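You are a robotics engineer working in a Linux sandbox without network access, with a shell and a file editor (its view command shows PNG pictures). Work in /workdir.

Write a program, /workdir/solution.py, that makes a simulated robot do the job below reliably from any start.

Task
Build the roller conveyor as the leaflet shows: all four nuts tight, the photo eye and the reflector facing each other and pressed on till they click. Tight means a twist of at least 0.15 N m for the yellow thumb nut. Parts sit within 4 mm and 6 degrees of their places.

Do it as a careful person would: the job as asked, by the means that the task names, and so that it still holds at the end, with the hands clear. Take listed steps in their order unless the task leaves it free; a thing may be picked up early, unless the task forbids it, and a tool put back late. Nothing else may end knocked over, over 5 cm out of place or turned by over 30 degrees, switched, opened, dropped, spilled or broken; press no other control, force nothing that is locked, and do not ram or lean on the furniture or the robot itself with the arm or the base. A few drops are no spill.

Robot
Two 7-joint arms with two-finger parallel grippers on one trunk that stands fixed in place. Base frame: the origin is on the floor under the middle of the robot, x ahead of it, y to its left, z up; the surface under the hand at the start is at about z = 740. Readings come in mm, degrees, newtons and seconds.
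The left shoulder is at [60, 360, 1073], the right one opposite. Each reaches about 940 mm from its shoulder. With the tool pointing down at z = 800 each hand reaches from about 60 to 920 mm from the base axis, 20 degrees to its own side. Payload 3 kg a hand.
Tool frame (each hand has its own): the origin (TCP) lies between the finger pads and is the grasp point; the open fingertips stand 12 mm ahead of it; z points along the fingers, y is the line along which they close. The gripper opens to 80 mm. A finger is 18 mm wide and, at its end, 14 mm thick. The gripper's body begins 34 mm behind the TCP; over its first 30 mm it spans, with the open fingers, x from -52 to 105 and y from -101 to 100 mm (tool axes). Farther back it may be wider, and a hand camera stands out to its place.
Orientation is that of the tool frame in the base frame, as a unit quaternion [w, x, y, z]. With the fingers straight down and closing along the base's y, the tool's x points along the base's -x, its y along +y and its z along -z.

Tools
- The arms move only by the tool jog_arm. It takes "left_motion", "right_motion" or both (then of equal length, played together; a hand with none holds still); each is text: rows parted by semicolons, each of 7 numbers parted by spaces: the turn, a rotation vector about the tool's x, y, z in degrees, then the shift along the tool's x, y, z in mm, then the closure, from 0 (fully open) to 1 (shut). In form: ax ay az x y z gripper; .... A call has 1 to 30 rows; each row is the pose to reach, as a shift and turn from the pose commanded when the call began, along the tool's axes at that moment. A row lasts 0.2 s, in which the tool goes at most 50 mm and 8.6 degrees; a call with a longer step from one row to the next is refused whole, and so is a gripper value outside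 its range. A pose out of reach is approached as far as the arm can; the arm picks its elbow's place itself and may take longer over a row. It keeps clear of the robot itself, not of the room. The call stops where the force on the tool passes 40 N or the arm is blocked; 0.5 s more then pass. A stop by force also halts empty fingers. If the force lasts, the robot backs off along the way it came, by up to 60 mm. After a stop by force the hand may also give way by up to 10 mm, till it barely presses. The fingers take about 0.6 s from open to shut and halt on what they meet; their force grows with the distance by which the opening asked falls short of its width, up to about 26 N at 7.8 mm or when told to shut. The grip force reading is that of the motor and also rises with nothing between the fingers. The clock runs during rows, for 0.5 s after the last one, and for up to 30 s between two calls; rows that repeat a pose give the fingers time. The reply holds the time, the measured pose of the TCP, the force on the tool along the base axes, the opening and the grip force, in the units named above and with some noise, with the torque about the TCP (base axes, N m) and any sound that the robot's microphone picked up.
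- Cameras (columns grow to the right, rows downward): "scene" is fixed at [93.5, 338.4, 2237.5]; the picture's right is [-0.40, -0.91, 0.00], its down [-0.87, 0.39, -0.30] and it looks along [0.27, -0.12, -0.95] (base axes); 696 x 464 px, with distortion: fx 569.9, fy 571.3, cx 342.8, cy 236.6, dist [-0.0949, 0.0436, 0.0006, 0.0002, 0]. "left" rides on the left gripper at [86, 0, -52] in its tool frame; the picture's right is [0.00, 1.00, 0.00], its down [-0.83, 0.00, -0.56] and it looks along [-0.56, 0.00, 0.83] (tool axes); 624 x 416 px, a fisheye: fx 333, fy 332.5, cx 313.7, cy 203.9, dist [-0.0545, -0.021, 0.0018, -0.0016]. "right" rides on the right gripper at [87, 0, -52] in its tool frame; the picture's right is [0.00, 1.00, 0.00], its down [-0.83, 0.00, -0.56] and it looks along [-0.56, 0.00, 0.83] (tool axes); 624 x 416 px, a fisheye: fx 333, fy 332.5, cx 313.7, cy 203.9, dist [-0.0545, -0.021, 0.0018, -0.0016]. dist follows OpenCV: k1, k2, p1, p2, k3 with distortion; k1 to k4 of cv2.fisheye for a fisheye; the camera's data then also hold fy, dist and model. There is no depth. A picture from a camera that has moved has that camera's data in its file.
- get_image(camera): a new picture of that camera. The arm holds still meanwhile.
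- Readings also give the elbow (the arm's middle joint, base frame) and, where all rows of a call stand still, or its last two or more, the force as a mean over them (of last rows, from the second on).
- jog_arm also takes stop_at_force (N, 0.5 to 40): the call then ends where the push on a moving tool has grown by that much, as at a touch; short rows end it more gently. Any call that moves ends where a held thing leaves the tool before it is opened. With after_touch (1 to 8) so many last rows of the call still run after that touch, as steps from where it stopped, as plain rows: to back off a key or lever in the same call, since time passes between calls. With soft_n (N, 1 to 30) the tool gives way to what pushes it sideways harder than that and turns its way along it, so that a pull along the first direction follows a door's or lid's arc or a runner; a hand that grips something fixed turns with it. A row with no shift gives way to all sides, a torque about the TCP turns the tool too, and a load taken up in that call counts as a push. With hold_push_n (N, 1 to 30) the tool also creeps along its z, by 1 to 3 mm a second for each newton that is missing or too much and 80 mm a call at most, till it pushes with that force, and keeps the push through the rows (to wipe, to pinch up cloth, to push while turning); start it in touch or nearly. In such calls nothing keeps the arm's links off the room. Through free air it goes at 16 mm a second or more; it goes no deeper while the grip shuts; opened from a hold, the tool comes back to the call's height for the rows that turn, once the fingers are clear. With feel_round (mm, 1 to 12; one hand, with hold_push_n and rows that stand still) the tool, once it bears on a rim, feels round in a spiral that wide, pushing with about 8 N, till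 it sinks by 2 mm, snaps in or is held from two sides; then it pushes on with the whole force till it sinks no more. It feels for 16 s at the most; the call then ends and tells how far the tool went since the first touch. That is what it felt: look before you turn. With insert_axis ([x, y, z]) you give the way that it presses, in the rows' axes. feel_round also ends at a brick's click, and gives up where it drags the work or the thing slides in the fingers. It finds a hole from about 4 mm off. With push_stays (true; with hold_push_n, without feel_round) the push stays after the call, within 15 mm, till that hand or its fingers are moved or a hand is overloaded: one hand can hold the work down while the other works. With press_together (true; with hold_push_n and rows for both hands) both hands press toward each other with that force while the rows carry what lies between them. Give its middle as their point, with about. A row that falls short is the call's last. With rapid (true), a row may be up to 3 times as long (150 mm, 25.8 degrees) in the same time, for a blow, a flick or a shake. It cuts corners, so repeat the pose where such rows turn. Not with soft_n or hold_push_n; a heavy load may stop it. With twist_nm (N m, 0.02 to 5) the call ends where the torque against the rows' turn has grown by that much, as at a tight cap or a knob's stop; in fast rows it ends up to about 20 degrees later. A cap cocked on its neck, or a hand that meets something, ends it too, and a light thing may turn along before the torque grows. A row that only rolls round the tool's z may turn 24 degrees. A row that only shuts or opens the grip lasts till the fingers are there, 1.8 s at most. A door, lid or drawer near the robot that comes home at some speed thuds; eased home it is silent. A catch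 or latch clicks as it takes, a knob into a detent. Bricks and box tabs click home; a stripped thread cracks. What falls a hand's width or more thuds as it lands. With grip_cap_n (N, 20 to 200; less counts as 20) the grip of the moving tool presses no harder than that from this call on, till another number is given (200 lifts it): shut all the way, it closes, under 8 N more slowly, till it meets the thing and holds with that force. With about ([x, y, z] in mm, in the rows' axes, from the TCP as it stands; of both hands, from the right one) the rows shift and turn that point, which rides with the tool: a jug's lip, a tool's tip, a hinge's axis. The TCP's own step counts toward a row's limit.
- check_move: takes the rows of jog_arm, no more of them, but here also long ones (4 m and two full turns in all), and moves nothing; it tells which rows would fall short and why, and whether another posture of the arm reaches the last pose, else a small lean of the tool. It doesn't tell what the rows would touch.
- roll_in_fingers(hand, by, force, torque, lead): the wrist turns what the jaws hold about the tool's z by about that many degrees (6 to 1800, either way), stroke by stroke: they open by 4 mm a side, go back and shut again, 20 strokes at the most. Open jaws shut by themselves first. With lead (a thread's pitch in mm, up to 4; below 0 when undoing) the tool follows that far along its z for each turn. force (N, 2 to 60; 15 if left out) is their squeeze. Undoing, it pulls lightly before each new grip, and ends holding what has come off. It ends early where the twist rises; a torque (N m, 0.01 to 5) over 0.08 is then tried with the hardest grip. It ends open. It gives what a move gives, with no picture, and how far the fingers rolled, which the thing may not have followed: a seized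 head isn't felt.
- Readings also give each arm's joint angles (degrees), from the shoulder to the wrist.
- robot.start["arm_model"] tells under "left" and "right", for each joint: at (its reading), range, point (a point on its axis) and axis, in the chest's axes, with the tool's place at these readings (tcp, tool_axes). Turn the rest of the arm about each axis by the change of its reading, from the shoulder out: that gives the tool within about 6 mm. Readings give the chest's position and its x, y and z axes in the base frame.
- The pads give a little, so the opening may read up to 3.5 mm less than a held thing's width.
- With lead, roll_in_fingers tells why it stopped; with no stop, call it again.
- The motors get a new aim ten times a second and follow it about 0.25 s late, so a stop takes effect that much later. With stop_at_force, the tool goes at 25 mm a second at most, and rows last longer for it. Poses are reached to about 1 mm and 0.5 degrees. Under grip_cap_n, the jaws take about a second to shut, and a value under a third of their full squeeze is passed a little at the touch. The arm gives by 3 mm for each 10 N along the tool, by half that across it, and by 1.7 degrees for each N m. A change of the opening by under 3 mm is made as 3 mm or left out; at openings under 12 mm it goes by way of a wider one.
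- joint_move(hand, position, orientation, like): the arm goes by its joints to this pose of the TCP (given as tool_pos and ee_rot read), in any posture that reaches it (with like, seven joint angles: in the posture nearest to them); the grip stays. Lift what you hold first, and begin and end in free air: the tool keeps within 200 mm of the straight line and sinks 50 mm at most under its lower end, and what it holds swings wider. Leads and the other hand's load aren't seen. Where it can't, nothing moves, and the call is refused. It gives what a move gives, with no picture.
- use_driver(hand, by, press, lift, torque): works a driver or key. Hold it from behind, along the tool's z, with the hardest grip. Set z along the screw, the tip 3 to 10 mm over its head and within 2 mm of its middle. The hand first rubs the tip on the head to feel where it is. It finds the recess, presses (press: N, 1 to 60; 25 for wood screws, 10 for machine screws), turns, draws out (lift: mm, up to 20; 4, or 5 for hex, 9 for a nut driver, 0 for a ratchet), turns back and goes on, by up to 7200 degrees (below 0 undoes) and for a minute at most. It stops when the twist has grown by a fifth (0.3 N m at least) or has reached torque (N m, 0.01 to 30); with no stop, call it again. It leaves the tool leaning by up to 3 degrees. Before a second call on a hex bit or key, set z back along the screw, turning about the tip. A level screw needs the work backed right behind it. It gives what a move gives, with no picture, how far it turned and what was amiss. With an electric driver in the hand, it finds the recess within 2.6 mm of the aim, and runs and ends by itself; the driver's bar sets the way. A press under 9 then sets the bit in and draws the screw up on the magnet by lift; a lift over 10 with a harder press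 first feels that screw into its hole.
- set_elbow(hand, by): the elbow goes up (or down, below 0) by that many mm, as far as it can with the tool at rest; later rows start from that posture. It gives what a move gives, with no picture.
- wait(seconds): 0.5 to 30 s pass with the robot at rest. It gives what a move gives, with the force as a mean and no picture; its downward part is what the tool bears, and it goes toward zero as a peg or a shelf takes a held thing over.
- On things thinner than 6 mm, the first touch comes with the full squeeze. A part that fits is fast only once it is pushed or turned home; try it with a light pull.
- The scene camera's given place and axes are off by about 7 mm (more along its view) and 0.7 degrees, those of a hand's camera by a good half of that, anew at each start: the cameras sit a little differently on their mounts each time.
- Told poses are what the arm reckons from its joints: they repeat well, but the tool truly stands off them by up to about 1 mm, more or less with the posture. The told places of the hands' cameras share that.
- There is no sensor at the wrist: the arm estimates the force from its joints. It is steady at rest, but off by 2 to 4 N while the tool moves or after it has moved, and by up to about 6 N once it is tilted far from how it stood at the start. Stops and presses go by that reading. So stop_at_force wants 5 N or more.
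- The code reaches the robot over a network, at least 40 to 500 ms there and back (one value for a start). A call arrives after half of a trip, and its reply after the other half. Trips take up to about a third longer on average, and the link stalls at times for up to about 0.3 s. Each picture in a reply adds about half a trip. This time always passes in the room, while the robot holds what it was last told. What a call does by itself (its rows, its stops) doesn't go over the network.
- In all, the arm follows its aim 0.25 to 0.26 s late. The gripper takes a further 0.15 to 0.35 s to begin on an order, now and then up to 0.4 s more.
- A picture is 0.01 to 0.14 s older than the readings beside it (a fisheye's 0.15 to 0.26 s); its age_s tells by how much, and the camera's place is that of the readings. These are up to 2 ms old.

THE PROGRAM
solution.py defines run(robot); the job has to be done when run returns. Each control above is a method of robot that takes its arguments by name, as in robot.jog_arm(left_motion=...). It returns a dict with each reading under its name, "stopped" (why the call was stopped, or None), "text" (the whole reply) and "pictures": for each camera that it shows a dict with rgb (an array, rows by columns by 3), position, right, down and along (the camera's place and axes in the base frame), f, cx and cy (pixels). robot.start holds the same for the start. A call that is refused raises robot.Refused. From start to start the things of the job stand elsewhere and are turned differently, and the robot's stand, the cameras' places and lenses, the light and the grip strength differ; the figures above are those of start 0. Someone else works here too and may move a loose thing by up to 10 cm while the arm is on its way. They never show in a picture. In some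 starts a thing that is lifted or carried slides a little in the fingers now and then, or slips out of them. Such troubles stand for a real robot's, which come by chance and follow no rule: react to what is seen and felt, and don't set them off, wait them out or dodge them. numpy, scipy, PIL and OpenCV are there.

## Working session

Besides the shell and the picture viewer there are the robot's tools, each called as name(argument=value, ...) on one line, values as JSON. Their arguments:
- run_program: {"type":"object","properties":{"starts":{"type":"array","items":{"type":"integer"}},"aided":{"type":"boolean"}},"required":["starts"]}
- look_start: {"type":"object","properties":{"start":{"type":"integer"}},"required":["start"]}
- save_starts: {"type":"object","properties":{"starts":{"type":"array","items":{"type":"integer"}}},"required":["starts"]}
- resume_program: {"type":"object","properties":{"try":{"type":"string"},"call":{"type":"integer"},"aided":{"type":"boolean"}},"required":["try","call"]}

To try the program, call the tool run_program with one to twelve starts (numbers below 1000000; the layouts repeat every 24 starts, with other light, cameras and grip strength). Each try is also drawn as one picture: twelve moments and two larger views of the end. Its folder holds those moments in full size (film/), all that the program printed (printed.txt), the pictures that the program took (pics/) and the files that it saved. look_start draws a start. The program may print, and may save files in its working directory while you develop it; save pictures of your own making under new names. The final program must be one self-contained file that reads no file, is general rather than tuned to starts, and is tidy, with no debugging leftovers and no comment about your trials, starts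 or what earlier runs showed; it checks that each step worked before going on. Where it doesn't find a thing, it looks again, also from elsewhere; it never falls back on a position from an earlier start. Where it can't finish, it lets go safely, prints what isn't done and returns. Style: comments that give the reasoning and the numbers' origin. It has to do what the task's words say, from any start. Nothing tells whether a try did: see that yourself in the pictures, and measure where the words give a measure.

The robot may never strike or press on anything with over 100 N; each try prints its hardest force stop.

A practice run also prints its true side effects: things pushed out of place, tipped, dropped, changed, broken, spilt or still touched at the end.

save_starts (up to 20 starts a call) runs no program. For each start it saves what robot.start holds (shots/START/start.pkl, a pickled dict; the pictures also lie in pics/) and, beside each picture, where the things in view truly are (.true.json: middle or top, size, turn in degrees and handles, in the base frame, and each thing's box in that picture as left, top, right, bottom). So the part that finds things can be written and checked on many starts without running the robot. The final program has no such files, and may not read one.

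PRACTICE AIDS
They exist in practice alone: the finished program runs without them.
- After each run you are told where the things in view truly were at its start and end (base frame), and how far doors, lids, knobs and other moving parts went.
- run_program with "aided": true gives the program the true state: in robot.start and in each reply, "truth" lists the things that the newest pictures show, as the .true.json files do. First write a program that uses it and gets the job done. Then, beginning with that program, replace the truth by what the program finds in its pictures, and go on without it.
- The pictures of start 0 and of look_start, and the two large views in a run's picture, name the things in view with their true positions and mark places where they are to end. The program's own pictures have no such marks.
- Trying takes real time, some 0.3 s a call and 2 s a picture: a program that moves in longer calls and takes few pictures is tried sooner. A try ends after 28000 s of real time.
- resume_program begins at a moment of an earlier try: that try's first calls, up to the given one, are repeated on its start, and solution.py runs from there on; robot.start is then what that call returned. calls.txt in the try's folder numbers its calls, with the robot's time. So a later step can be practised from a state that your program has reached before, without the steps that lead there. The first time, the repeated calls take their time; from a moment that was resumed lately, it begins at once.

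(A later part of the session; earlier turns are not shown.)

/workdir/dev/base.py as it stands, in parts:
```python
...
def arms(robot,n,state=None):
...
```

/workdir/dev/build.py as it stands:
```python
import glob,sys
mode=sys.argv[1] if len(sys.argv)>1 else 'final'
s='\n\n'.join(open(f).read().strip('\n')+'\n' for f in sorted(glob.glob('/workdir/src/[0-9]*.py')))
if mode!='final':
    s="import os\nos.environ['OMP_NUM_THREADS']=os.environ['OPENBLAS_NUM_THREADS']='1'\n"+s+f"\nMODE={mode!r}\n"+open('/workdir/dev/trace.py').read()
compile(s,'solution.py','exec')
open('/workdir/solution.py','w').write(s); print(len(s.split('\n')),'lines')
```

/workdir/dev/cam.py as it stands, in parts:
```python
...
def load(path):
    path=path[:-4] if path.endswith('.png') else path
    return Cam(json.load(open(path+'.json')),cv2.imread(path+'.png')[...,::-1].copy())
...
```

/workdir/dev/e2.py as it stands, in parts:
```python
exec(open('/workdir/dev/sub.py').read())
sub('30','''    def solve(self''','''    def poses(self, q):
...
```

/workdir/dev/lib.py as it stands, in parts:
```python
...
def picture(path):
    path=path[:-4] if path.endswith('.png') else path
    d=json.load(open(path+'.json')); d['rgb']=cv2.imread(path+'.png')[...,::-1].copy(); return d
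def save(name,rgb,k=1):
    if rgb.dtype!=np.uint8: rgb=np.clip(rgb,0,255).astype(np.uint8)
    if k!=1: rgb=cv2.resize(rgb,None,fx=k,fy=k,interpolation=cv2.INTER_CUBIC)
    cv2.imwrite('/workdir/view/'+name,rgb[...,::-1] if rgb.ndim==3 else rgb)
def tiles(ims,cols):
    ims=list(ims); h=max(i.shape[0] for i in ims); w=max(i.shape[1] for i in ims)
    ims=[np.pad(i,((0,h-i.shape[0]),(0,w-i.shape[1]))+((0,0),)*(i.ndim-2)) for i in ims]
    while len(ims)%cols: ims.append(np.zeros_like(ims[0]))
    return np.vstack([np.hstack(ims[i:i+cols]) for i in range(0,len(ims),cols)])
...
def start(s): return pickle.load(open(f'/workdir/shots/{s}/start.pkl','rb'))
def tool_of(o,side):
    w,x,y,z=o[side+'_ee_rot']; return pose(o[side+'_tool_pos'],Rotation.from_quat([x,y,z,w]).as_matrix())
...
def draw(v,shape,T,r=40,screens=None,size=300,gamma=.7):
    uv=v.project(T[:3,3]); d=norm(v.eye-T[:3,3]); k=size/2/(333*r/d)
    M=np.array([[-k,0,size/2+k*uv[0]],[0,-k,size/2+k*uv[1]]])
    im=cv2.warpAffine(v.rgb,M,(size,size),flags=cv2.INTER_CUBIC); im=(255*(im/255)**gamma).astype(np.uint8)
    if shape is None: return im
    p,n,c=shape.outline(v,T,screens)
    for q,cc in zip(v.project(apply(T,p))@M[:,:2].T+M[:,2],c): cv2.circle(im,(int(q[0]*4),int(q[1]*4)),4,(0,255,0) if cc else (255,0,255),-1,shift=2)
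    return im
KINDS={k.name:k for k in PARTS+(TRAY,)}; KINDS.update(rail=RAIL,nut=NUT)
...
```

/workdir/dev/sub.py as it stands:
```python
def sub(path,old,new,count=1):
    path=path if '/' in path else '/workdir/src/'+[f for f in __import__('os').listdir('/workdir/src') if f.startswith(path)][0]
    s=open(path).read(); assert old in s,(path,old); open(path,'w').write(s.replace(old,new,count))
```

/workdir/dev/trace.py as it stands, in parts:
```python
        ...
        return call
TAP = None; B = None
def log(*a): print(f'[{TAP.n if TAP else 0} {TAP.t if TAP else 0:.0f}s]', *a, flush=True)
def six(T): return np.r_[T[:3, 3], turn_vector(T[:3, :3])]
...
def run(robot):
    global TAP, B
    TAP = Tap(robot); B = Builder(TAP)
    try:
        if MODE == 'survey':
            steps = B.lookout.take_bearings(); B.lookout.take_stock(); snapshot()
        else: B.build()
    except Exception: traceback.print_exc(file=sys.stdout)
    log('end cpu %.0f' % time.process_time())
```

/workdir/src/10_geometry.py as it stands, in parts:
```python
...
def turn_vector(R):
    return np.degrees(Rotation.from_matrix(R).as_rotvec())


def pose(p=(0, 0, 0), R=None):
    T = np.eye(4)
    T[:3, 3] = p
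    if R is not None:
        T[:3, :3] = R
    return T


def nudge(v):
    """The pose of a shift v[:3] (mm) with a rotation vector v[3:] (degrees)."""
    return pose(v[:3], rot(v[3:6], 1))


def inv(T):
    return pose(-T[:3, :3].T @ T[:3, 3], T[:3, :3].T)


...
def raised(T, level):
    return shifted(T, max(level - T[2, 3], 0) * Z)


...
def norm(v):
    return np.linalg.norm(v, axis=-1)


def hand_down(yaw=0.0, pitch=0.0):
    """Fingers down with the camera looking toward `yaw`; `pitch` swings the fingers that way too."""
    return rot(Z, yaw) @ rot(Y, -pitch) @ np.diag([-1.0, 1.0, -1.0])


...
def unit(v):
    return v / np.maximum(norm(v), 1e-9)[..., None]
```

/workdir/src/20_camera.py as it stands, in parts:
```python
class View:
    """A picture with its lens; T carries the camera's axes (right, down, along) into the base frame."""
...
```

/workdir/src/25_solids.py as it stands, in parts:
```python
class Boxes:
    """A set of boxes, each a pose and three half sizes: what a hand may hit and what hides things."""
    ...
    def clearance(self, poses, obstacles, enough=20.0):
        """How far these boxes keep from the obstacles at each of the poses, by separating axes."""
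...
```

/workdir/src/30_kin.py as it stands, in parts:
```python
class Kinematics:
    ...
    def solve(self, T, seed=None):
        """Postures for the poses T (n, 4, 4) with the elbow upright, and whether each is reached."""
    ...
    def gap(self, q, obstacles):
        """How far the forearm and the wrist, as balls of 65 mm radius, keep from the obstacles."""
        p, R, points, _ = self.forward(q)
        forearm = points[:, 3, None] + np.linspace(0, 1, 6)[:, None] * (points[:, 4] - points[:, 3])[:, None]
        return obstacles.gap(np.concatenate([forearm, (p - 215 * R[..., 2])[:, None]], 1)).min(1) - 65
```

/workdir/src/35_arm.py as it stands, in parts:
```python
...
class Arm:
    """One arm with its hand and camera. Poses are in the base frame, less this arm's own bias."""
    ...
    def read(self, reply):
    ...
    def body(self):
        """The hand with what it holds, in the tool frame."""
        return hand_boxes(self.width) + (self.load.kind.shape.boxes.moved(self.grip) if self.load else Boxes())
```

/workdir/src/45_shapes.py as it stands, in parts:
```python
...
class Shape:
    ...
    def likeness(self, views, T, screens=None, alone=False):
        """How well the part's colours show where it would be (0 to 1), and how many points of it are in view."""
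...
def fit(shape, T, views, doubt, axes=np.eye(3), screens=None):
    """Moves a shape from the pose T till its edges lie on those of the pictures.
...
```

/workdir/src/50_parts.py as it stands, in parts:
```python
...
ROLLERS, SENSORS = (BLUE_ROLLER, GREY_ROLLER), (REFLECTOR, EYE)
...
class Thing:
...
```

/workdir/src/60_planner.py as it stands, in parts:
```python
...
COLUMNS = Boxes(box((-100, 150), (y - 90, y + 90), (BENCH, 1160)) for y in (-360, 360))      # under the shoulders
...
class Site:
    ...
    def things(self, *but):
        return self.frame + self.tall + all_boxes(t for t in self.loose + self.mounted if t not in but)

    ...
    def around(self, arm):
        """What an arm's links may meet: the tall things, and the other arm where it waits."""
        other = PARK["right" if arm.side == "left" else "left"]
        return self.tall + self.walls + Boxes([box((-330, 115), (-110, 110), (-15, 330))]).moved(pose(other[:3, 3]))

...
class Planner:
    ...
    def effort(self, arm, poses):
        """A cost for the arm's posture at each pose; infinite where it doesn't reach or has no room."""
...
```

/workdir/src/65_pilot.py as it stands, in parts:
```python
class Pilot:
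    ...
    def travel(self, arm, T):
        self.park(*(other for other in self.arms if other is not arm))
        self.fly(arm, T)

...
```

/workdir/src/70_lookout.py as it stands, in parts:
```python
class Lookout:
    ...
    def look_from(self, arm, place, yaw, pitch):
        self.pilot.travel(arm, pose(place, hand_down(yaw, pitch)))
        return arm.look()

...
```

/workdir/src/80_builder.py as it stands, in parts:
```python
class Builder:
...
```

```bash
cd /workdir; cat > dev/q.py <<'E'
exec(open('/workdir/dev/lib.py').read())
class F:
    def __init__(s,n): s.start=start(n)
for s,side,p in ((10,'left',(685,-25,945)),(11,'right',(685,35,945))):
    a=Arm(F(s),side); print(a.kin.solve(np.array([pose(np.array(p)-(d,0,0),hand_down(0,-22)) for d in (0,20,40)]))[1])
E
python dev/q.py
cat > dev/e1.py <<'E'
exec(open('/workdir/dev/sub.py').read())
sub('70','''        self.pilot.travel(arm, pose(place, hand_down(yaw, pitch)))
''','''        """A picture with the hand at this place, or as much nearer to its shoulder as its reach asks."""
        back = unit((arm.kin.shoulder - place) * (1, 1, 0))
        poses = np.array([pose(place + d * back, hand_down(yaw, pitch)) for d in range(0, 161, 20)])
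        self.pilot.travel(arm, poses[np.argmax(self.planner.effort(arm, poses) < 4)])
''')
sub('/workdir/dev/trace.py',"*a, flush=True)","*a, flush=True, file=LOG)")
sub('/workdir/dev/trace.py',"TAP = None; B = None","TAP = None; B = None; LOG = None")
sub('/workdir/dev/trace.py',"""    global TAP, B
""","""    global TAP, B, LOG
    LOG = open('log.txt', 'w'); out, sys.stdout = sys.stdout, LOG
""")
sub('/workdir/dev/trace.py',"""    log('end cpu %.0f' % time.process_time())""","""    log('end cpu %.0f' % time.process_time())
    sys.stdout = out; L = open('log.txt').read().split('\\n')
    print('setbacks', sum(l.startswith('Trying') for l in L), '|', ' | '.join(l[:100] for l in L[-4:-1] if not l.startswith('[') or 'end cpu' in l))""")
E
python dev/e1.py; python dev/build.py full
```

```text
[False  True  True]
[False  True  True]
1857 lines
```

run_program(starts=[0], aided=true)

```text
start 0: the program ran to its end; ended at 1506 s after 675 calls; force stops 0; side effects: none; picture: runs/021_start0/film.png
truly, at the start (base frame, mm): grey roller middle [755.0, 474.0, 751.0], turned 166.0 degrees; grey roller middle [534.0, -408.0, 751.0], turned 159.0 degrees; grey roller middle [626.0, 326.0, 759.0], turned -90.0 degrees; grey roller middle [541.0, 483.0, 751.0], turned -25.0 degrees; grey roller middle [597.0, -150.0, 759.0], turned -88.0 degrees; blue roller middle [595.0, 391.0, 759.0], turned -90.0 degrees; grey roller middle [480.0, -199.0, 751.0], turned -143.0 degrees; blue roller middle [761.0, -308.0, 751.0], turned 16.0 degrees; white guide rail middle [319.0, 144.0, 748.0], turned -91.0 degrees; white guide rail middle [437.0, 62.0, 748.0], turned -92.0 degrees; red end stop middle [397.0, -172.0, 764.0], turned -176.0 degrees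; yellow thumb nut middle [471.0, 257.0, 748.0], turned 10.0 degrees; yellow thumb nut middle [394.0, 300.0, 748.0], turned -38.0 degrees; yellow thumb nut middle [431.0, 448.0, 748.0], turned 47.0 degrees; yellow thumb nut middle [373.0, 177.0, 748.0], turned -38.0 degrees; black photo eye middle [329.0, -81.0, 752.0], turned 20.0 degrees
truly, at the end (base frame, mm): grey roller middle [566.0, 53.0, 802.0], turned -90.0 degrees; grey roller middle [566.0, -23.0, 802.0], turned -90.0 degrees; grey roller middle [626.0, 326.0, 759.0], turned -90.0 degrees; grey roller middle [541.0, 483.0, 751.0], turned -25.0 degrees; grey roller middle [597.0, -150.0, 759.0], turned -88.0 degrees; blue roller middle [565.0, -62.0, 802.0], turned -90.0 degrees; grey roller middle [482.0, -198.0, 751.0], turned -143.0 degrees; blue roller middle [566.0, 16.0, 802.0], turned 90.0 degrees; white guide rail middle [617.0, 72.0, 818.0], turned -90.0 degrees; white guide rail middle [514.0, 73.0, 818.0], turned -90.0 degrees; red end stop middle [565.0, -95.0, 811.0], turned -90.0 degrees; yellow thumb nut middle [356.0, 293.0, 752.0], turned -2.0 degrees; yellow thumb nut middle [617.0, 186.0, 834.0], turned -153.0 degrees; yellow thumb nut middle [513.0, -42.0, 834.0], turned 175.0 degrees; yellow thumb nut middle [617.0, -42.0, 834.0], turned -159.0 degrees; black photo eye middle [482.0, 15.0, 837.0], turned -90.0 degrees
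setbacks 65 | [675 1506s] end cpu 96
```

```bash
cd /workdir; grep -v found runs/021_start0/log.txt | cut -c1-170
```

```text
[21 34s] calib left [-0.9  1.1  2.   0.5 -0.   0.1] [0.  0.  0.2] [565.5  55.4 751.3]
[47 77s] calib right [-1.9  5.1  2.5  0.1 -0.1  0.1] [-0.5  0.5 -1.3] [565.5  55.4 751.3]
[56 92s] bench [ 71.    4.  -11.3] [347. 598.   0.]
[116 185s]   missing {} cpu 31
[116 185s] PICK right blue roller (762,-308,749) -> (565,15,802) lean 0 cost 0.0 cpu 31
[120 201s]   refit tray (600,-213,744) [ 0.4 -1.8 -0. ] 0.2
[131 216s]   load [ 0.   0.3 -0.8] [-0.  0.  0.]
[139 227s]   insert True [ 0.4  0.2 -0.8] F [-0.5  0.6  3.9] 
[144 233s]   seat blue roller [ 1.1  0.1 -1.7] [0.  0.3 0.2] 0.85
[144 233s] PICK left blue roller (595,392,758) -> (565,-61,802) lean 0 cost 1.1 cpu 33
[164 263s]   ! jog_arm stopped in row 4 (left hand): the held thing left the tool; the commanded pose is now the measured one heard: thud
Trying again: the left arm was stopped: stopped in row 4 (left hand): the held thing left the tool; the commanded pose is now the measured one
[168 268s]   missing {} cpu 34
[168 268s] PICK left blue roller (593,393,759) -> (565,-61,802) lean 0 cost 0.6 cpu 34
[190 297s]   load [ 0.1  0.2 -0.4] [-0.   0.1  0.1]
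[198 308s]   insert True [ 0.1 -0.2 -0.8] F [-0.3 -0.1  0.6] 
[203 313s]   seat blue roller [ 0.3 -0.1 -1.2] [-0.  -0.2  0.2] 0.90
[203 313s] PICK left grey roller (755,474,750) -> (566,53,802) lean 0 cost 0.4 cpu 36
[210 326s]   refit tray (595,370,743) [1.3 1.  0. ] 0.1
[225 350s]   load [-0.   0.2 -0.5] [-0.  -0.3  0.1]
[233 360s]   insert True [ 0.4 -0.1 -0.3] F [-0.9  0.7  2.1] 
[238 366s]   seat grey roller [0.  0.6 0.1] [0.  0.8 0.1] 0.80
[238 366s] PICK right grey roller (534,-407,749) -> (565,-23,802) lean 0 cost 0.4 cpu 38
[257 393s]   load [ 0.   0.3 -0.8] [0.  0.  0.1]
[265 404s]   insert True [ 0.6  0.3 -0.5] F [-1.3  1.4 -0.4] stop
[270 410s]   seat grey roller [ 1.6 -0.2 -1. ] [-0.  -0.2 -0.3] 0.90
[270 410s] PICK left grey roller (481,-199,750) -> (566,91,802) lean 0 cost 0.5 cpu 40
[279 427s]   refit tray (600,-216,744) [-1.4  2.7  0. ] 0.2
[279 427s]   refit reflector (421,-325,752) [ 0.1  1.7 -0.1] 1.0
Trying again: the left arm has no free way
[296 449s]   load [ 0.1  0.1 -0.3] [-0.  -0.2 -0.1]
[301 458s] PICK left grey roller (541,483,750) -> (566,91,802) lean 0 cost 0.5 cpu 41
Trying again: the left arm has no free way
[301 458s] PICK left grey roller (541,483,750) -> (566,91,802) lean 0 cost 0.5 cpu 42
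Trying again: the left arm has no free way
[301 458s] PICK left grey roller (541,483,750) -> (566,91,802) lean 0 cost 0.5 cpu 43
Trying again: the left arm has no free way
[301 458s] PICK left grey roller (541,483,750) -> (566,91,802) lean 0 cost 0.5 cpu 43
Trying again: the left arm has no free way
[301 458s] PICK left grey roller (541,483,750) -> (566,91,802) lean 0 cost 0.5 cpu 44
Trying again: the left arm has no free way
[301 458s] PICK left grey roller (541,483,750) -> (566,91,802) lean 0 cost 0.5 cpu 45
Trying again: the left arm has no free way
[301 458s] PICK left grey roller (541,483,750) -> (566,91,802) lean 0 cost 0.5 cpu 45
Trying again: the left arm has no free way
[301 458s] PICK left grey roller (541,483,750) -> (566,91,802) lean 0 cost 0.5 cpu 46
Trying again: the left arm has no free way
[301 458s] PICK left grey roller (541,483,750) -> (566,91,802) lean 0 cost 0.5 cpu 46
Trying again: the left arm has no free way
[301 458s] PICK left grey roller (541,483,750) -> (566,91,802) lean 0 cost 0.5 cpu 47
Trying again: the left arm has no free way
[301 458s] PICK left grey roller (541,483,750) -> (566,91,802) lean 0 cost 0.5 cpu 48
Trying again: the left arm has no free way
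[301 458s] PICK left grey roller (541,483,750) -> (566,91,802) lean 0 cost 0.5 cpu 48
Trying again: the left arm has no free way
[301 458s] PICK left grey roller (541,483,750) -> (566,91,802) lean 0 cost 0.5 cpu 49
Trying again: the left arm has no free way
[301 458s] PICK left grey roller (541,483,750) -> (566,91,802) lean 0 cost 0.5 cpu 49
Trying again: the left arm has no free way
[301 458s] PICK left grey roller (541,483,750) -> (566,91,802) lean 0 cost 0.5 cpu 50
Trying again: the left arm has no free way
not done grey roller
[301 458s] PICK left grey roller (541,483,750) -> (566,129,802) lean 0 cost 0.2 cpu 51
Trying again: the left arm has no free way
[301 458s] PICK left grey roller (541,483,750) -> (566,129,802) lean 0 cost 0.2 cpu 51
Trying again: the left arm has no free way
[301 458s] PICK left grey roller (541,483,750) -> (566,129,802) lean 0 cost 0.2 cpu 52
Trying again: the left arm has no free way
[301 458s] PICK left grey roller (541,483,750) -> (566,129,802) lean 0 cost 0.2 cpu 52
Trying again: the left arm has no free way
[301 458s] PICK left grey roller (541,483,750) -> (566,129,802) lean 0 cost 0.2 cpu 53
Trying again: the left arm has no free way
[301 458s] PICK left grey roller (541,483,750) -> (566,129,802) lean 0 cost 0.2 cpu 54
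Trying again: the left arm has no free way
[301 458s] PICK left grey roller (541,483,750) -> (566,129,802) lean 0 cost 0.2 cpu 54
Trying again: the left arm has no free way
[301 458s] PICK left grey roller (541,483,750) -> (566,129,802) lean 0 cost 0.2 cpu 55
Trying again: the left arm has no free way
[301 458s] PICK left grey roller (541,483,750) -> (566,129,802) lean 0 cost 0.2 cpu 56
Trying again: the left arm has no free way
[301 458s] PICK left grey roller (541,483,750) -> (566,129,802) lean 0 cost 0.2 cpu 56
Trying again: the left arm has no free way
[301 458s] PICK left grey roller (541,483,750) -> (566,129,802) lean 0 cost 0.2 cpu 57
Trying again: the left arm has no free way
[301 458s] PICK left grey roller (541,483,750) -> (566,129,802) lean 0 cost 0.2 cpu 57
Trying again: the left arm has no free way
[301 458s] PICK left grey roller (541,483,750) -> (566,129,802) lean 0 cost 0.2 cpu 58
Trying again: the left arm has no free way
[301 458s] PICK left grey roller (541,483,750) -> (566,129,802) lean 0 cost 0.2 cpu 59
Trying again: the left arm has no free way
[301 458s] PICK left grey roller (541,483,750) -> (566,129,802) lean 0 cost 0.2 cpu 59
Trying again: the left arm has no free way
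[301 458s] PICK left grey roller (541,483,750) -> (566,129,802) lean 0 cost 0.2 cpu 60
Trying again: the left arm has no free way
not done grey roller
[301 458s] PICK left grey roller (541,483,750) -> (566,167,802) lean 0 cost 0.2 cpu 61
Trying again: the left arm has no free way
[301 458s] PICK left grey roller (541,483,750) -> (566,167,802) lean 0 cost 0.2 cpu 61
Trying again: the left arm has no free way
[301 458s] PICK left grey roller (541,483,750) -> (566,167,802) lean 0 cost 0.2 cpu 62
Trying again: the left arm has no free way
[301 458s] PICK left grey roller (541,483,750) -> (566,167,802) lean 0 cost 0.2 cpu 63
Trying again: the left arm has no free way
[301 458s] PICK left grey roller (541,483,750) -> (566,167,802) lean 0 cost 0.2 cpu 63
Trying again: the left arm has no free way
[301 458s] PICK left grey roller (541,483,750) -> (566,167,802) lean 0 cost 0.2 cpu 64
Trying again: the left arm has no free way
[301 458s] PICK left grey roller (541,483,750) -> (566,167,802) lean 0 cost 0.2 cpu 64
Trying again: the left arm has no free way
[301 458s] PICK left grey roller (541,483,750) -> (566,167,802) lean 0 cost 0.2 cpu 65
Trying again: the left arm has no free way
[301 458s] PICK left grey roller (541,483,750) -> (566,167,802) lean 0 cost 0.2 cpu 65
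Trying again: the left arm has no free way
[301 458s] PICK left grey roller (541,483,750) -> (566,167,802) lean 0 cost 0.2 cpu 66
Trying again: the left arm has no free way
[301 458s] PICK left grey roller (541,483,750) -> (566,167,802) lean 0 cost 0.2 cpu 66
Trying again: the left arm has no free way
[301 458s] PICK left grey roller (541,483,750) -> (566,167,802) lean 0 cost 0.2 cpu 67
Trying again: the left arm has no free way
[301 458s] PICK left grey roller (541,483,750) -> (566,167,802) lean 0 cost 0.2 cpu 68
Trying again: the left arm has no free way
[301 458s] PICK left grey roller (541,483,750) -> (566,167,802) lean 0 cost 0.2 cpu 68
Trying again: the left arm has no free way
[301 458s] PICK left grey roller (541,483,750) -> (566,167,802) lean 0 cost 0.2 cpu 69
Trying again: the left arm has no free way
[301 458s] PICK left grey roller (541,483,750) -> (566,167,802) lean 0 cost 0.2 cpu 69
Trying again: the left arm has no free way
not done grey roller
[301 458s] PICK left grey roller (541,483,750) -> (566,205,802) lean 0 cost 0.2 cpu 70
Trying again: the left arm has no free way
[301 458s] PICK left grey roller (541,483,750) -> (566,205,802) lean 0 cost 0.2 cpu 71
Trying again: the left arm has no free way
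[301 458s] PICK left grey roller (541,483,750) -> (566,205,802) lean 0 cost 0.2 cpu 71
Trying again: the left arm has no free way
[301 458s] PICK left grey roller (541,483,750) -> (566,205,802) lean 0 cost 0.2 cpu 72
Trying again: the left arm has no free way
[301 458s] PICK left grey roller (541,483,750) -> (566,205,802) lean 0 cost 0.2 cpu 73
Trying again: the left arm has no free way
[301 458s] PICK left grey roller (541,483,750) -> (566,205,802) lean 0 cost 0.2 cpu 73
Trying again: the left arm has no free way
[301 458s] PICK left grey roller (541,483,750) -> (566,205,802) lean 0 cost 0.2 cpu 74
Trying again: the left arm has no free way
[301 458s] PICK left grey roller (541,483,750) -> (566,205,802) lean 0 cost 0.2 cpu 75
Trying again: the left arm has no free way
[301 458s] PICK left grey roller (541,483,750) -> (566,205,802) lean 0 cost 0.2 cpu 75
Trying again: the left arm has no free way
[301 458s] PICK left grey roller (541,483,750) -> (566,205,802) lean 0 cost 0.2 cpu 76
Trying again: the left arm has no free way
[301 458s] PICK left grey roller (541,483,750) -> (566,205,802) lean 0 cost 0.2 cpu 76
Trying again: the left arm has no free way
[301 458s] PICK left grey roller (541,483,750) -> (566,205,802) lean 0 cost 0.2 cpu 77
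Trying again: the left arm has no free way
[301 458s] PICK left grey roller (541,483,750) -> (566,205,802) lean 0 cost 0.2 cpu 78
Trying again: the left arm has no free way
[301 458s] PICK left grey roller (541,483,750) -> (566,205,802) lean 0 cost 0.2 cpu 78
Trying again: the left arm has no free way
[301 458s] PICK left grey roller (541,483,750) -> (566,205,802) lean 0 cost 0.2 cpu 79
Trying again: the left arm has no free way
[301 458s] PICK left grey roller (541,483,750) -> (566,205,802) lean 0 cost 0.2 cpu 80
Trying again: the left arm has no free way
not done grey roller
[301 458s] PICK right guide rail (320,144,748) -> (618,72,818) lean 0 cost 0.3 cpu 80
[324 522s]   load [-0.4  0.2  0.1] [ 0.  -0.2  0. ]
[332 534s]   insert True [-0.2  0.4 -0.4] F [-1.3 -1.1  5.8] 
[337 539s]   seat guide rail [ 0.1 -0.2 -0.7] [-0.3 -0.   0.3] 0.94
[337 539s] PUSH right guide rail (436,62,748) [-53.    2.3   0. ] lean 14 cost 2.5 cpu 83
[356 568s] PICK left guide rail (388,64,746) -> (514,72,818) lean 0 cost 0.2 cpu 84
[362 578s]   refit thumb nut (374,177,748) [-2.9  0.2  0. ] 0.0
[379 598s]   load [-0.4  0.1 -0.2] [0.  0.1 0.1]
[387 610s]   insert True [ 0.4 -0.3 -1. ] F [-1.9  1.   2.2] 
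[392 615s]   seat guide rail [ 0.5  0.6 -0.8] [ 0.2  0.1 -0.1] 0.87
[392 615s] PICK right thumb nut (395,301,748) -> (618,186,834) lean 0 cost 0.0 cpu 86
[419 654s]   load [-0.3  0.2 -0. ] [ 0.   0.2 -0. ]
[427 664s]   insert False [1.1 0.6 7.8] F [1.2 0.  1.4] stop
[430 667s]   load [-0.2  0.1  0.1] [-0.   0.2  0. ]
[438 677s]   insert True [-0.6  0.2  5.7] F [-1.4  1.1  1. ] stop
[441 848s]   ! roll_in_fingers the twist at the wrist rose to the torque asked for
[441 848s]   tight [-0.7  0.4 -0.2]
[446 854s]   seat thumb nut [-0.2 -0.6 -0.5] [-0. -0.  0.] 0.96
[446 854s] PICK right thumb nut (371,178,748) -> (617,-42,834) lean 0 cost 0.0 cpu 88
[467 881s]   load [-0.5  0.1 -0.1] [ 0.   0.1 -0. ]
[475 890s]   insert True [-0.7 -0.8  6.1] F [1.1 0.6 0.7] stop
[478 1050s]   ! roll_in_fingers the twist at the wrist rose to the torque asked for
[478 1050s]   tight [-0.6 -0.1  0.6]
[483 1055s]   seat thumb nut [-0.4 -0.3 -0.7] [-0.1  0.1  0. ] 0.97
[483 1055s] PICK left thumb nut (471,256,748) -> (514,186,834) lean 0 cost 0.2 cpu 89
[506 1085s]   load [-2.7  0.1  1.6] [ 0.  -0.3 -0. ]
[514 1095s]   insert True [0.1 0.1 6.1] F [-0.4  0.4  0.7] stop
[515 1117s]   ! roll_in_fingers the grip shut on nothing
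[515 1117s]   tight [0.1 0.9 3.7]
[520 1122s]   seat thumb nut [ 0.   1.3 -1. ] [-0.2 -0.2  0. ] 0.00
[520 1122s] PICK left thumb nut (431,448,748) -> (513,-42,834) lean 0 cost 0.4 cpu 91
[541 1150s]   load [-2.5  0.2  2.7] [ 0.   0.1 -0. ]
[549 1160s]   insert True [-0.2 -0.3  5. ] F [-1.8 -0.8 -3.6] stop
[552 1330s]   ! roll_in_fingers the twist at the wrist rose to the torque asked for
[552 1330s]   tight [-2.3  0.4  2.8]
[557 1336s]   seat thumb nut [ 0.3 -0.1 -0.7] [-0.1 -0.2  0. ] 0.98
[557 1336s] PICK left end stop (398,-172,764) -> (565,-95,812) lean 0 cost 0.2 cpu 92
[561 1343s]   refit grey roller (481,-199,750) [ 1.   1.3 -0. ] 0.2
[573 1360s]   load [-0.5  0.2 -0.2] [ 0.  -0.1  0. ]
[581 1371s]   insert True [ 0.2 -0.5 -1.1] F [-0.5 -0.8  4.9] 
[586 1377s]   seat end stop [ 0.  -0.3 -1.5] [ 0.   0.2 -0.1] 0.98
[586 1377s] PICK right reflector (421,-324,752) -> (650,15,837) lean 45 cost 4.6 cpu 93
[607 1410s]   load [-2.1  0.2  2. ] [ 0.  -0.2  0. ]
[617 1424s]   insert False [0.2 1.  0. ] F [-4.9  0.3 17.4] 
[620 1427s]   load [-0.1  0.1  0. ] [-0.  -0.1  0. ]
[629 1440s]   ! jog_arm  heard: snap
[629 1440s]   insert True [-0.2  1.5 -1. ] F [-3.9  2.2 23.1] 
[634 1446s]   frame not registered
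[634 1446s]   seat reflector [-0.3  0.3 -1.4] [-0.3  0.2  0.8] 0.94
[634 1446s] PICK right photo eye (330,-79,752) -> (480,15,837) lean 45 cost 5.6 cpu 95
[659 1482s]   load [-1.   0.2  1.7] [-0.   1.7  0. ]
[668 1494s]   ! jog_arm  heard: snap
[668 1494s]   insert True [ 0.4  0.3 -1.1] F [-4.4 -2.6 28.9] 
[673 1500s]   frame not registered
[673 1500s]   seat photo eye [ 0.   0.2 -1.6] [0.9 0.1 0.4] 0.96
[675 1506s] end cpu 96
```

```bash
cd /workdir; cat >> dev/lib.py <<'E'
def records(path):
    out=[]
    with open(path,'rb') as f:
        while True:
            try: out.append(pickle.load(f))
            except EOFError: return out
def rundir(r): return glob.glob(f'/workdir/runs/{r}' if '_' in str(r) else f'/workdir/runs/*_start{r}')[-1] if '_' in str(r) else sorted(glob.glob(f'/workdir/runs/*_start{r}'))[-1]
class Run:
    def __init__(s,r):
        s.d=rundir(r); s.replies=records(s.d+'/replies.pkl'); s.meta={m['n']:m for m in records(s.d+'/views.pkl')}; s.snaps=records(s.d+'/snaps.pkl')
        s.start=s.replies[0][2]; s.Refused=KeyError
        for c in s.start['pictures']: s.start['pictures'][c]=picture(f'{s.d}/pics/000_{c}')
    def view(s,n):
        m=s.meta[n]; v=View(picture(f"{s.d}/pics/{n:03d}_{m['side']}")); vars(v).update(m); return v
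    def builder(s,n):
        S=[x for x in s.snaps if x['n']<=n][-1]; B=Builder(s); site=B.site
        for k,v in S['site'].items(): setattr(site,k,Boxes(v) if k in ('frame','tall','walls') else v)
        def th(d): t=Thing(KINDS[d['kind']],d['T']); vars(t).update({k:v for k,v in d.items() if k!='kind'}); return t
        site.loose=[th(d) for d in S['loose']]; site.mounted=[th(d) for d in S['mounted']]; site.lost=[(KINDS[k],p) for k,p in S['lost']]
        for a,d in zip(B.arms,S['arms']): vars(a).update(d); a.load=None if d['load'] is None else site.loose[d['load']]
        B.n=S['n']; return B
    def truth(s,n): return s.replies[n][2].get('truth')
E
cat > dev/q.py <<'E'
exec(open('/workdir/dev/lib.py').read())
R=Run('021_start0'); B=R.builder(301); a=B.arms[0]; print(a.aim[:3,3],a.q)
for lv in (860,940,1020,1100):
    up=raised(a.aim,lv); q,_=a.kin.solve(up[None],a.q)
    print(lv,a.body().clearance(up[None],B.site.things(),30.),a.body().clearance(up[None],B.site.around(a)+COLUMNS,30.),a.kin.gap(q,B.site.around(a)))
print(R.truth(301))
for n in range(415,440):
    name,args,o=R.replies[n]
    rows=args.get('right_motion','').split(';')
    print(n,name,len(rows),rows[-1],np.array(o['right_tool_pos']),o['right_ee_rot'],np.array(o['right_ft_force']))
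E
OMP_NUM_THREADS=1 python dev/q.py | cut -c1-900
```

```text
[ 489.75 -209.94  814.48] [50.8 47.9  2.8 85.1 -3.  47.3  1.7]
860 [30.] [10.22] [-15.44]
940 [30.] [-18.68] [-16.46]
1020 [30.] [-39.82] [-16.46]
1100 [30.] [-39.82] [-16.46]
[{'name': 'grey roller', 'centre': [566.0, 53.0, 802.0], 'size': [22.0, 114.0, 22.0], 'yaw': -90.0, 'tilt': 15, 'foot_top_z': [788.0, 815.0]}, {'name': 'grey roller', 'centre': [566.0, -23.0, 802.0], 'size': [22.0, 114.0, 22.0], 'yaw': -90.0, 'tilt': 15, 'foot_top_z': [788.0, 815.0]}, {'name': 'grey roller', 'centre': [626.0, 326.0, 759.0], 'size': [22.0, 114.0, 22.0], 'yaw': -90.0, 'tilt': 4, 'foot_top_z': [748.0, 771.0]}, {'name': 'grey roller', 'centre': [541.0, 483.0, 751.0], 'size': [22.0, 114.0, 22.0], 'yaw': -25.0, 'tilt': 81, 'foot_top_z': [738.0, 763.0]}, {'name': 'grey roller', 'centre': [597.0, -150.0, 759.0], 'size': [22.0, 114.0, 22.0], 'yaw': -88.0, 'tilt': 3, 'foot_top_z': [747.0, 771.0]}, {'name': 'blue roller', 'centre': [565.0, -62.0, 802.0], 'size': [22.0, 114.0, 22.0], 'yaw': -90.0, 'tilt': 45, 'foot_top_z': [786.0, 817.0]}, {'name': 'grey roller', 'centre': [482.0, -
415 jog_arm 4  0.000 0.000 0.000 43.257 90.159 -0.356 1.000 [423.5 203.  849.3] [0.0, 0.996, -0.086, -0.002] [ 0.   0.1 -0.6]
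416 joint_move 1  [558.7 105.4 900. ] [0.001, 0.709, -0.705, 0.001] [-0.8  2.5 -0.1]
417 jog_arm 4  0.000 0.000 0.000 -80.475 -59.361 0.000 1.000 [617.9 186.  900.3] [-0.002, 0.708, -0.706, -0.001] [ 0.1 -0.6  0. ]
418 wait 1  [617.8 185.7 900.1] [-0.001, 0.708, -0.706, -0.001] [ 0.3 -0.8  0. ]Traceback (most recent call last):
  File "/workdir/dev/q.py", line 10, in <module>
    print(n,name,len(rows),rows[-1],np.array(o['right_tool_pos']),o['right_ee_rot'],np.array(o['right_ft_force']))
                                             ~^^^^^^^^^^^^^^^^^^
KeyError: 'right_tool_pos'
```

```bash
cd /workdir; cat > dev/q.py <<'E'
exec(open('/workdir/dev/lib.py').read())
R=Run('021_start0')
for side,rg in (('right',range(418,440)),('left',range(190,200)),('right',range(257,267))):
  for n in rg:
    name,args,o=R.replies[n]
    if name=='get_image': continue
    rows=args.get(side+'_motion','').split(';')
    print(n,name,len(rows),rows[-1],np.array(o[side+'_tool_pos']),np.array(o[side+'_ft_force']),o['t'],bool(o['stopped']))
print([t for t in R.truth(300) if 'cradle' in t['name'] or 'leaflet' in t['name'] or 'frame' in t['name']], set(t['name'] for n in R.meta for t in R.truth(n)))
E
OMP_NUM_THREADS=1 python dev/q.py | cut -c1-1500
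```

```text
418 wait 1  [617.8 185.7 900.1] [ 0.3 -0.8  0. ] 653.9 False
420 jog_arm 5  0.010 -0.177 0.055 0.277 0.042 45.304 1.000 [618.1 185.3 854.5] [ 0.5 -1.2 -0.1] 656.3 False
421 jog_arm 1 0.008 -0.012 -0.176 -0.160 -0.023 -0.017 1.000 [618.1 185.2 854.4] [ 0.6 -1.2 -0.5] 657.3 False
422 jog_arm 1 0.008 -0.012 0.213 -0.240 -0.023 -0.097 1.000 [618.3 186.3 854.1] [ 0.4 -1.  -0.4] 658.2 False
423 jog_arm 1 0.072 -0.077 -0.176 0.639 0.135 -0.340 1.000 [618.2 185.4 855.1] [ 1.  -0.8 -0.8] 659.2 False
424 jog_arm 1 0.000 0.000 0.000 -0.078 0.058 0.463 1.000 [617.6 185.2 854.6] [ 1.5 -0.8 -0.3] 660.1 False
425 jog_arm 1 -0.056 0.053 0.213 -0.240 -0.423 0.064 1.000 [617.5 185.2 854.6] [ 1.7 -1.   0.1] 661.1 False
426 jog_arm 1 -0.057 0.053 -0.176 -0.241 -0.502 0.064 1.000 [619.2 185.9 854.6] [ 1.1 -1.2  0.1] 662.0 False
427 jog_arm 8  0.000 0.000 0.000 0.044 -0.004 14.667 1.000 [619.2 186.1 849.3] [1.2 0.  1.4] 663.9 True
428 jog_arm 5  0.025 -0.004 0.102 0.448 1.084 -50.223 1.000 [617.5 185.2 899.5] [ 0.8 -1.2 -1.3] 665.7 False
429 wait 1  [617.4 185.3 899.4] [ 0.9 -1.1 -1. ] 666.9 False
431 jog_arm 5  0.100 -0.224 0.014 0.345 -0.067 44.633 1.000 [617.8 185.  855.4] [ 0.2 -1.   0.9] 669.4 False
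432 jog_arm 1 -0.042 0.198 -0.165 -0.232 -0.321 0.412 1.000 [618.7 185.3 854.4] [-0.5 -1.5  1. ] 670.3 False
433 jog_arm 1 0.089 -0.191 0.159 0.004 0.397 -0.391 1.000 [618.5 185.6 854.5] [-0.7 -1.4  0.8] 671.3 False
434 jog_arm 1 0.024 -0.126 0.160 0.244 0.237 -0.313 1.000 [617.5 185.  854.9] [-1.  -0.3 -0.1] 672.2 False
435 jog_arm 1 -0.042 0.198 -0.165 -0.237 -0.561 0.014 1.000 [618.3 184.4 855.1] [-0.7 -0.7  0. ] 673.2 False
436 jog_arm 1 -0.042 0.198 -0.165 -0.713 0.080 0.174 1.000 [618.6 186.  854.8] [-1.1 -0.3  0.1] 674.2 False
437 jog_arm 1 0.088 -0.191 0.225 0.565 0.318 -0.072 1.000 [618.1 185.8 855.6] [-0.7  0.1 -0.9] 675.1 False
438 jog_arm 8  0.000 0.000 0.000 0.081 0.048 14.666 1.000 [617.6 185.5 847.6] [-1.4  1.1  1. ] 677.0 True
439 roll_in_fingers 1  [617.5 186.1 844.9] [-0.1  0.5  0.7] 740.6 False
191 jog_arm 5  -0.136 0.004 -0.116 -0.372 -0.331 45.428 1.000 [566.3 -60.5 825.4] [-0.5 -0.6 -0.7] 299.1 False
192 jog_arm 1 0.074 -0.089 -0.053 0.278 -0.381 -0.011 1.000 [566.3 -60.5 825.5] [-0.3 -0.2 -0.9] 300.1 False
193 jog_arm 1 0.074 -0.089 -0.053 0.278 -0.381 0.069 1.000 [565.8 -61.7 825.3] [-0.2 -0.6 -2. ] 301.0 False
194 jog_arm 1 -0.110 0.369 -0.054 -0.124 0.578 -0.090 1.000 [566.3 -60.7 825.2] [-0.6  0.  -2. ] 302.0 False
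195 jog_arm 1 0.075 -0.088 -0.053 0.279 -0.220 -0.170 1.000 [565.4 -60.2 826.1] [ 0.2  0.  -0.5] 302.9 False
196 jog_arm 1 0.075 -0.088 -0.053 -0.440 -0.624 0.548 1.000 [565.8 -61.5 824.6] [ 0.4  0.3 -0.2] 303.9 False
197 jog_arm 1 0.075 -0.088 -0.053 -0.125 0.417 -0.651 1.000 [565.6 -61.7 826.3] [-1.2  0.5 -0.8] 304.9 False
198 jog_arm 10  0.000 0.000 0.000 0.023 0.042 19.000 1.000 [566.  -61.2 807.6] [-0.3 -0.1  0.6] 307.6 False
199 jog_arm 2  0.000 0.000 0.000 0.000 0.000 0.000 0.568 [566.  -61.1 806.6] [-0.2  0.   0.9] 309.2 False
258 jog_arm 5  0.209 0.078 -0.012 -0.141 0.411 45.774 1.000 [565.9 -23.3 823.6] [-0.5  0.4 -0.7] 395.8 False
259 jog_arm 1 0.167 -0.213 -0.061 -0.151 0.183 -0.228 1.000 [566.  -23.5 823.4] [-1.   0.3 -0.9] 396.7 False
260 jog_arm 1 0.075 0.245 -0.063 -0.232 0.021 -0.386 1.000 [565.9 -23.7 824.1] [-0.9  0.4 -1.8] 397.7 False
261 jog_arm 1 -0.292 0.061 -0.062 -0.151 -0.135 0.174 1.000 [565.3 -23.8 823.8] [-0.3  0.3 -2. ] 398.6 False
262 jog_arm 1 0.075 -0.121 0.214 0.330 -0.215 -0.065 1.000 [565.3 -23.6 824. ] [-0.4  0.3 -1.8] 399.6 False
263 jog_arm 1 -0.017 -0.121 0.214 0.329 -0.056 0.094 1.000 [565.3 -23.6 823.8] [-0.2  0.2 -2.1] 400.6 False
264 jog_arm 1 -0.018 -0.121 -0.245 0.329 -0.058 -0.067 1.000 [566.2 -23.1 823.7] [ 0.   0.7 -2.8] 401.5 False
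265 jog_arm 10  0.000 0.000 0.000 0.063 0.066 19.000 1.000 [566.3 -23.2 806.4] [-1.3  1.4 -0.4] 404.5 True
266 jog_arm 2  0.000 0.000 0.000 0.000 0.000 0.000 0.698 [566.3 -23.2 806.4] [-1.4  1.3 -0.2] 406.2 False
[] {'black photo eye', 'red end stop', 'orange reflector', 'roller cradle', 'yellow thumb nut', 'white guide rail', 'grey roller', 'blue roller'}
```

```bash
cd /workdir; cat > dev/aims.py <<'E'
exec(open('/workdir/dev/lib.py').read())
def aims(R):
    aim={s:tool_of(R.start,s) for s in ('left','right')}; out=[]
    for n,(name,args,o) in enumerate(R.replies):
        if n==0 or name=='get_image' or isinstance(o,str): continue
        side=args.get('hand') or ('left' if 'left_motion' in args else 'right' if 'right_motion' in args else None)
        if side is None: continue
        T=tool_of(o,side); old=aim[side]
        if name=='jog_arm':
            r=np.array(args[side+'_motion'].split(';')[-1].split(),float); aim[side]=old@nudge(np.r_[r[3:6],r[:3]])
        elif name=='joint_move':
            w,x,y,z=args['orientation']; aim[side]=pose(args['position'],Rotation.from_quat([x,y,z,w]).as_matrix())
        out.append((n,name,side,(aim[side]-old)[:3,3],(T-aim[side])[:3,3],turn_vector(T[:3,:3]@aim[side][:3,:3].T),bool(o['stopped']),'stop_at_force' in args))
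        if o['stopped'] or name=='roll_in_fingers': aim[side]=T if name!='jog_arm' else pose(T[:3,3],aim[side][:3,:3])
    return out
#MAIN
A=aims(Run(sys.argv[1]))
def stat(tag,f):
    e=np.array([np.r_[a[4],a[5]] for a in A if f(a)]); print(tag,len(e),'mean',e.mean(0),'sd',e.std(0))
stat('joint',lambda a:a[1]=='joint_move')
J=lambda a:a[1]=='jog_arm' and not a[6]
stat('down',lambda a:J(a) and a[3][2]<-10 and not a[7])
stat('guarded',lambda a:J(a) and a[3][2]<-10 and a[7])
stat('up',lambda a:J(a) and a[3][2]>10)
stat('small',lambda a:J(a) and 0.01<norm(a[3])<2)
for a in A:
    if 419<a[0]<440 or 120<a[0]<140: print(a[0],a[3],a[4],a[5],a[6])
E
OMP_NUM_THREADS=1 python dev/aims.py 021_start0
```

```text
joint 99 mean [-0.01  0.07  0.03 -0.01 -0.03  0.01] sd [0.37 0.49 0.35 0.15 0.13 0.17]
down 52 mean [ 0.3  -0.66  0.06  0.    0.03 -0.01] sd [1.06 3.66 0.35 0.15 0.13 0.13]
guarded 26 mean [ 0.34 -0.68  0.88  0.04 -0.    0.  ] sd [1.13 3.67 1.47 0.14 0.16 0.1 ]
up 63 mean [-0.03 -0.62 -0.32  0.02 -0.01 -0.  ] sd [1.   3.27 1.52 0.13 0.12 0.13]
small 139 mean [ 0.22 -0.45 -0.04  0.02  0.01 -0.01] sd [1.   3.22 0.38 0.15 0.14 0.15]
121 [ -0.57  -0.16 -70.  ] [-0.16 -0.05 -0.2 ] [ 0.09  0.14 -0.05] False
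124 [ -0.29  -0.13 -14.88] [-0.08 -0.22 -0.03] [-0.08  0.1  -0.07] False
125 [ -0.   0. -25.] [ 0.02 -0.22  0.47] [-0.08  0.1  -0.07] False
126 [0. 0. 0.] [-0.08 -0.22  0.27] [-0.08  0.1  -0.07] False
127 [-0. -0. 20.] [-0.38 -0.12 -0.43] [-0.08  0.1  -0.07] False
128 [-0.   0.  85.6] [ 0.12  0.28 -0.32] [-0.08  0.1  -0.07] False
129 [-195.06  323.36    9.27] [-0.42  0.32  0.3 ] [-0.11 -0.23  0.16] False
132 [  0.03  -0.38 -45.93] [ 0.25  0.3  -0.27] [-0.3  -0.17  0.1 ] False
133 [-0.2  -0.24  0.22] [ 0.35  0.63 -0.79] [0.14 0.03 0.19] False
134 [-0.12 -0.32  0.46] [ 0.38 -0.35 -0.04] [-0.24 -0.18  0.27] False
135 [-0.04  0.72 -0.5 ] [0.12 0.23 0.16] [-0.03 -0.09 -0.11] False
136 [ 0.2  -0.32 -0.26] [ 0.72  0.05 -0.08] [ 0.1  -0.04 -0.39] False
137 [-0.44  0.08  0.14] [ 0.16  0.27 -0.31] [ 0.22  0.   -0.1 ] False
138 [ 0.36 -0.16  0.22] [ 0.9   0.02 -0.53] [0.34 0.04 0.07] False
139 [  0.  -0. -19.] [0.7  0.42 0.97] [-0.12  0.16  0.07] False
420 [ -0.04  -0.28 -45.3 ] [-0.03 -0.2  -0.02] [-0.01  0.01 -0.22] False
421 [0.02 0.16 0.02] [-0.05 -0.46 -0.14] [-0.03  0.02  0.09] False
422 [0.02 0.24 0.1 ] [ 0.13  0.4  -0.54] [-0.12  0.11 -0.18] False
423 [-0.14 -0.64  0.34] [0.16 0.14 0.13] [-0.12  0.1  -0.03] False
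424 [-0.06  0.08 -0.46] [-0.38 -0.14  0.09] [-0.03  0.02  0.13] False
425 [ 0.42  0.24 -0.06] [-0.9  -0.38  0.15] [ 0.02 -0.04 -0.15] False
426 [ 0.5   0.24 -0.06] [0.29 0.08 0.21] [ 0.07 -0.1  -0.32] False
427 [  0.     0.   -14.67] [0.29 0.28 9.58] [-0.09 -0.1  -0.32] True
428 [-1.07 -0.6  50.22] [-0.63 -0.3  -0.02] [ 0.07 -0.07 -0.22] False
431 [  0.07  -0.21 -44.63] [-0.4  -0.29  0.51] [ 0.25 -0.05 -0.21] False
432 [ 0.32  0.23 -0.41] [ 0.17 -0.23 -0.08] [-0.04  0.07  0.03] False
433 [-0.4  -0.01  0.39] [ 0.37  0.08 -0.37] [-0.15  0.08  0.19] False
434 [-0.24 -0.25  0.31] [-0.39 -0.28 -0.28] [ 0.13  0.02 -0.05] False
435 [ 0.56  0.23 -0.01] [-0.15 -1.11 -0.07] [ 0.33 -0.02 -0.22] False
436 [-0.08  0.71 -0.17] [ 0.23 -0.22 -0.2 ] [0.04 0.1  0.11] False
437 [-0.32 -0.57  0.07] [0.04 0.14 0.53] [ 0.09 -0.06  0.01] False
438 [ -0.    -0.   -14.67] [-0.46 -0.16  7.2 ] [-0.07  0.1   0.09] True
439 [0. 0. 0.] [-0.1  0.6 -2.7] [   0.3    -0.55 -160.71] False
```

```bash
cd /workdir; cat > dev/q.py <<'E'
exec(open('/workdir/dev/lib.py').read())
R=Run('021_start0'); ims=[]
for n in (131,190,324,419,506,541,573,607,659):
    v=R.view(n); k=KINDS[v.load]; T=v.tool@v.grip
    for slide,turn in ((1.2,.7),(5,6)):
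        F,sh=fit(k.shape,T,[v],[slide,.4,.7*slide,.2,turn,.3],v.tool[:3,:3])
        print(n,k.name,(inv(v.tool)@F-v.grip)[:3,3],'%.2f %.2f'%(sh,k.shape.likeness([v],F)[0]))
    if n not in (190,324,573): ims+=[draw(v,k.shape,T,45 if k in ROLLERS else 25),draw(v,k.shape,F,45 if k in ROLLERS else 25)]
save('a.png',tiles(ims,4))
E
OMP_NUM_THREADS=1 python dev/q.py
```

```text
Traceback (most recent call last):
  File "/workdir/dev/q.py", line 4, in <module>
    v=R.view(n); k=KINDS[v.load]; T=v.tool@v.grip
  File "<string>", line 77, in view
  File "<string>", line 6, in picture
FileNotFoundError: [Errno 2] No such file or directory: '/workdir/runs/021_start0/pics/131_right.json'
```

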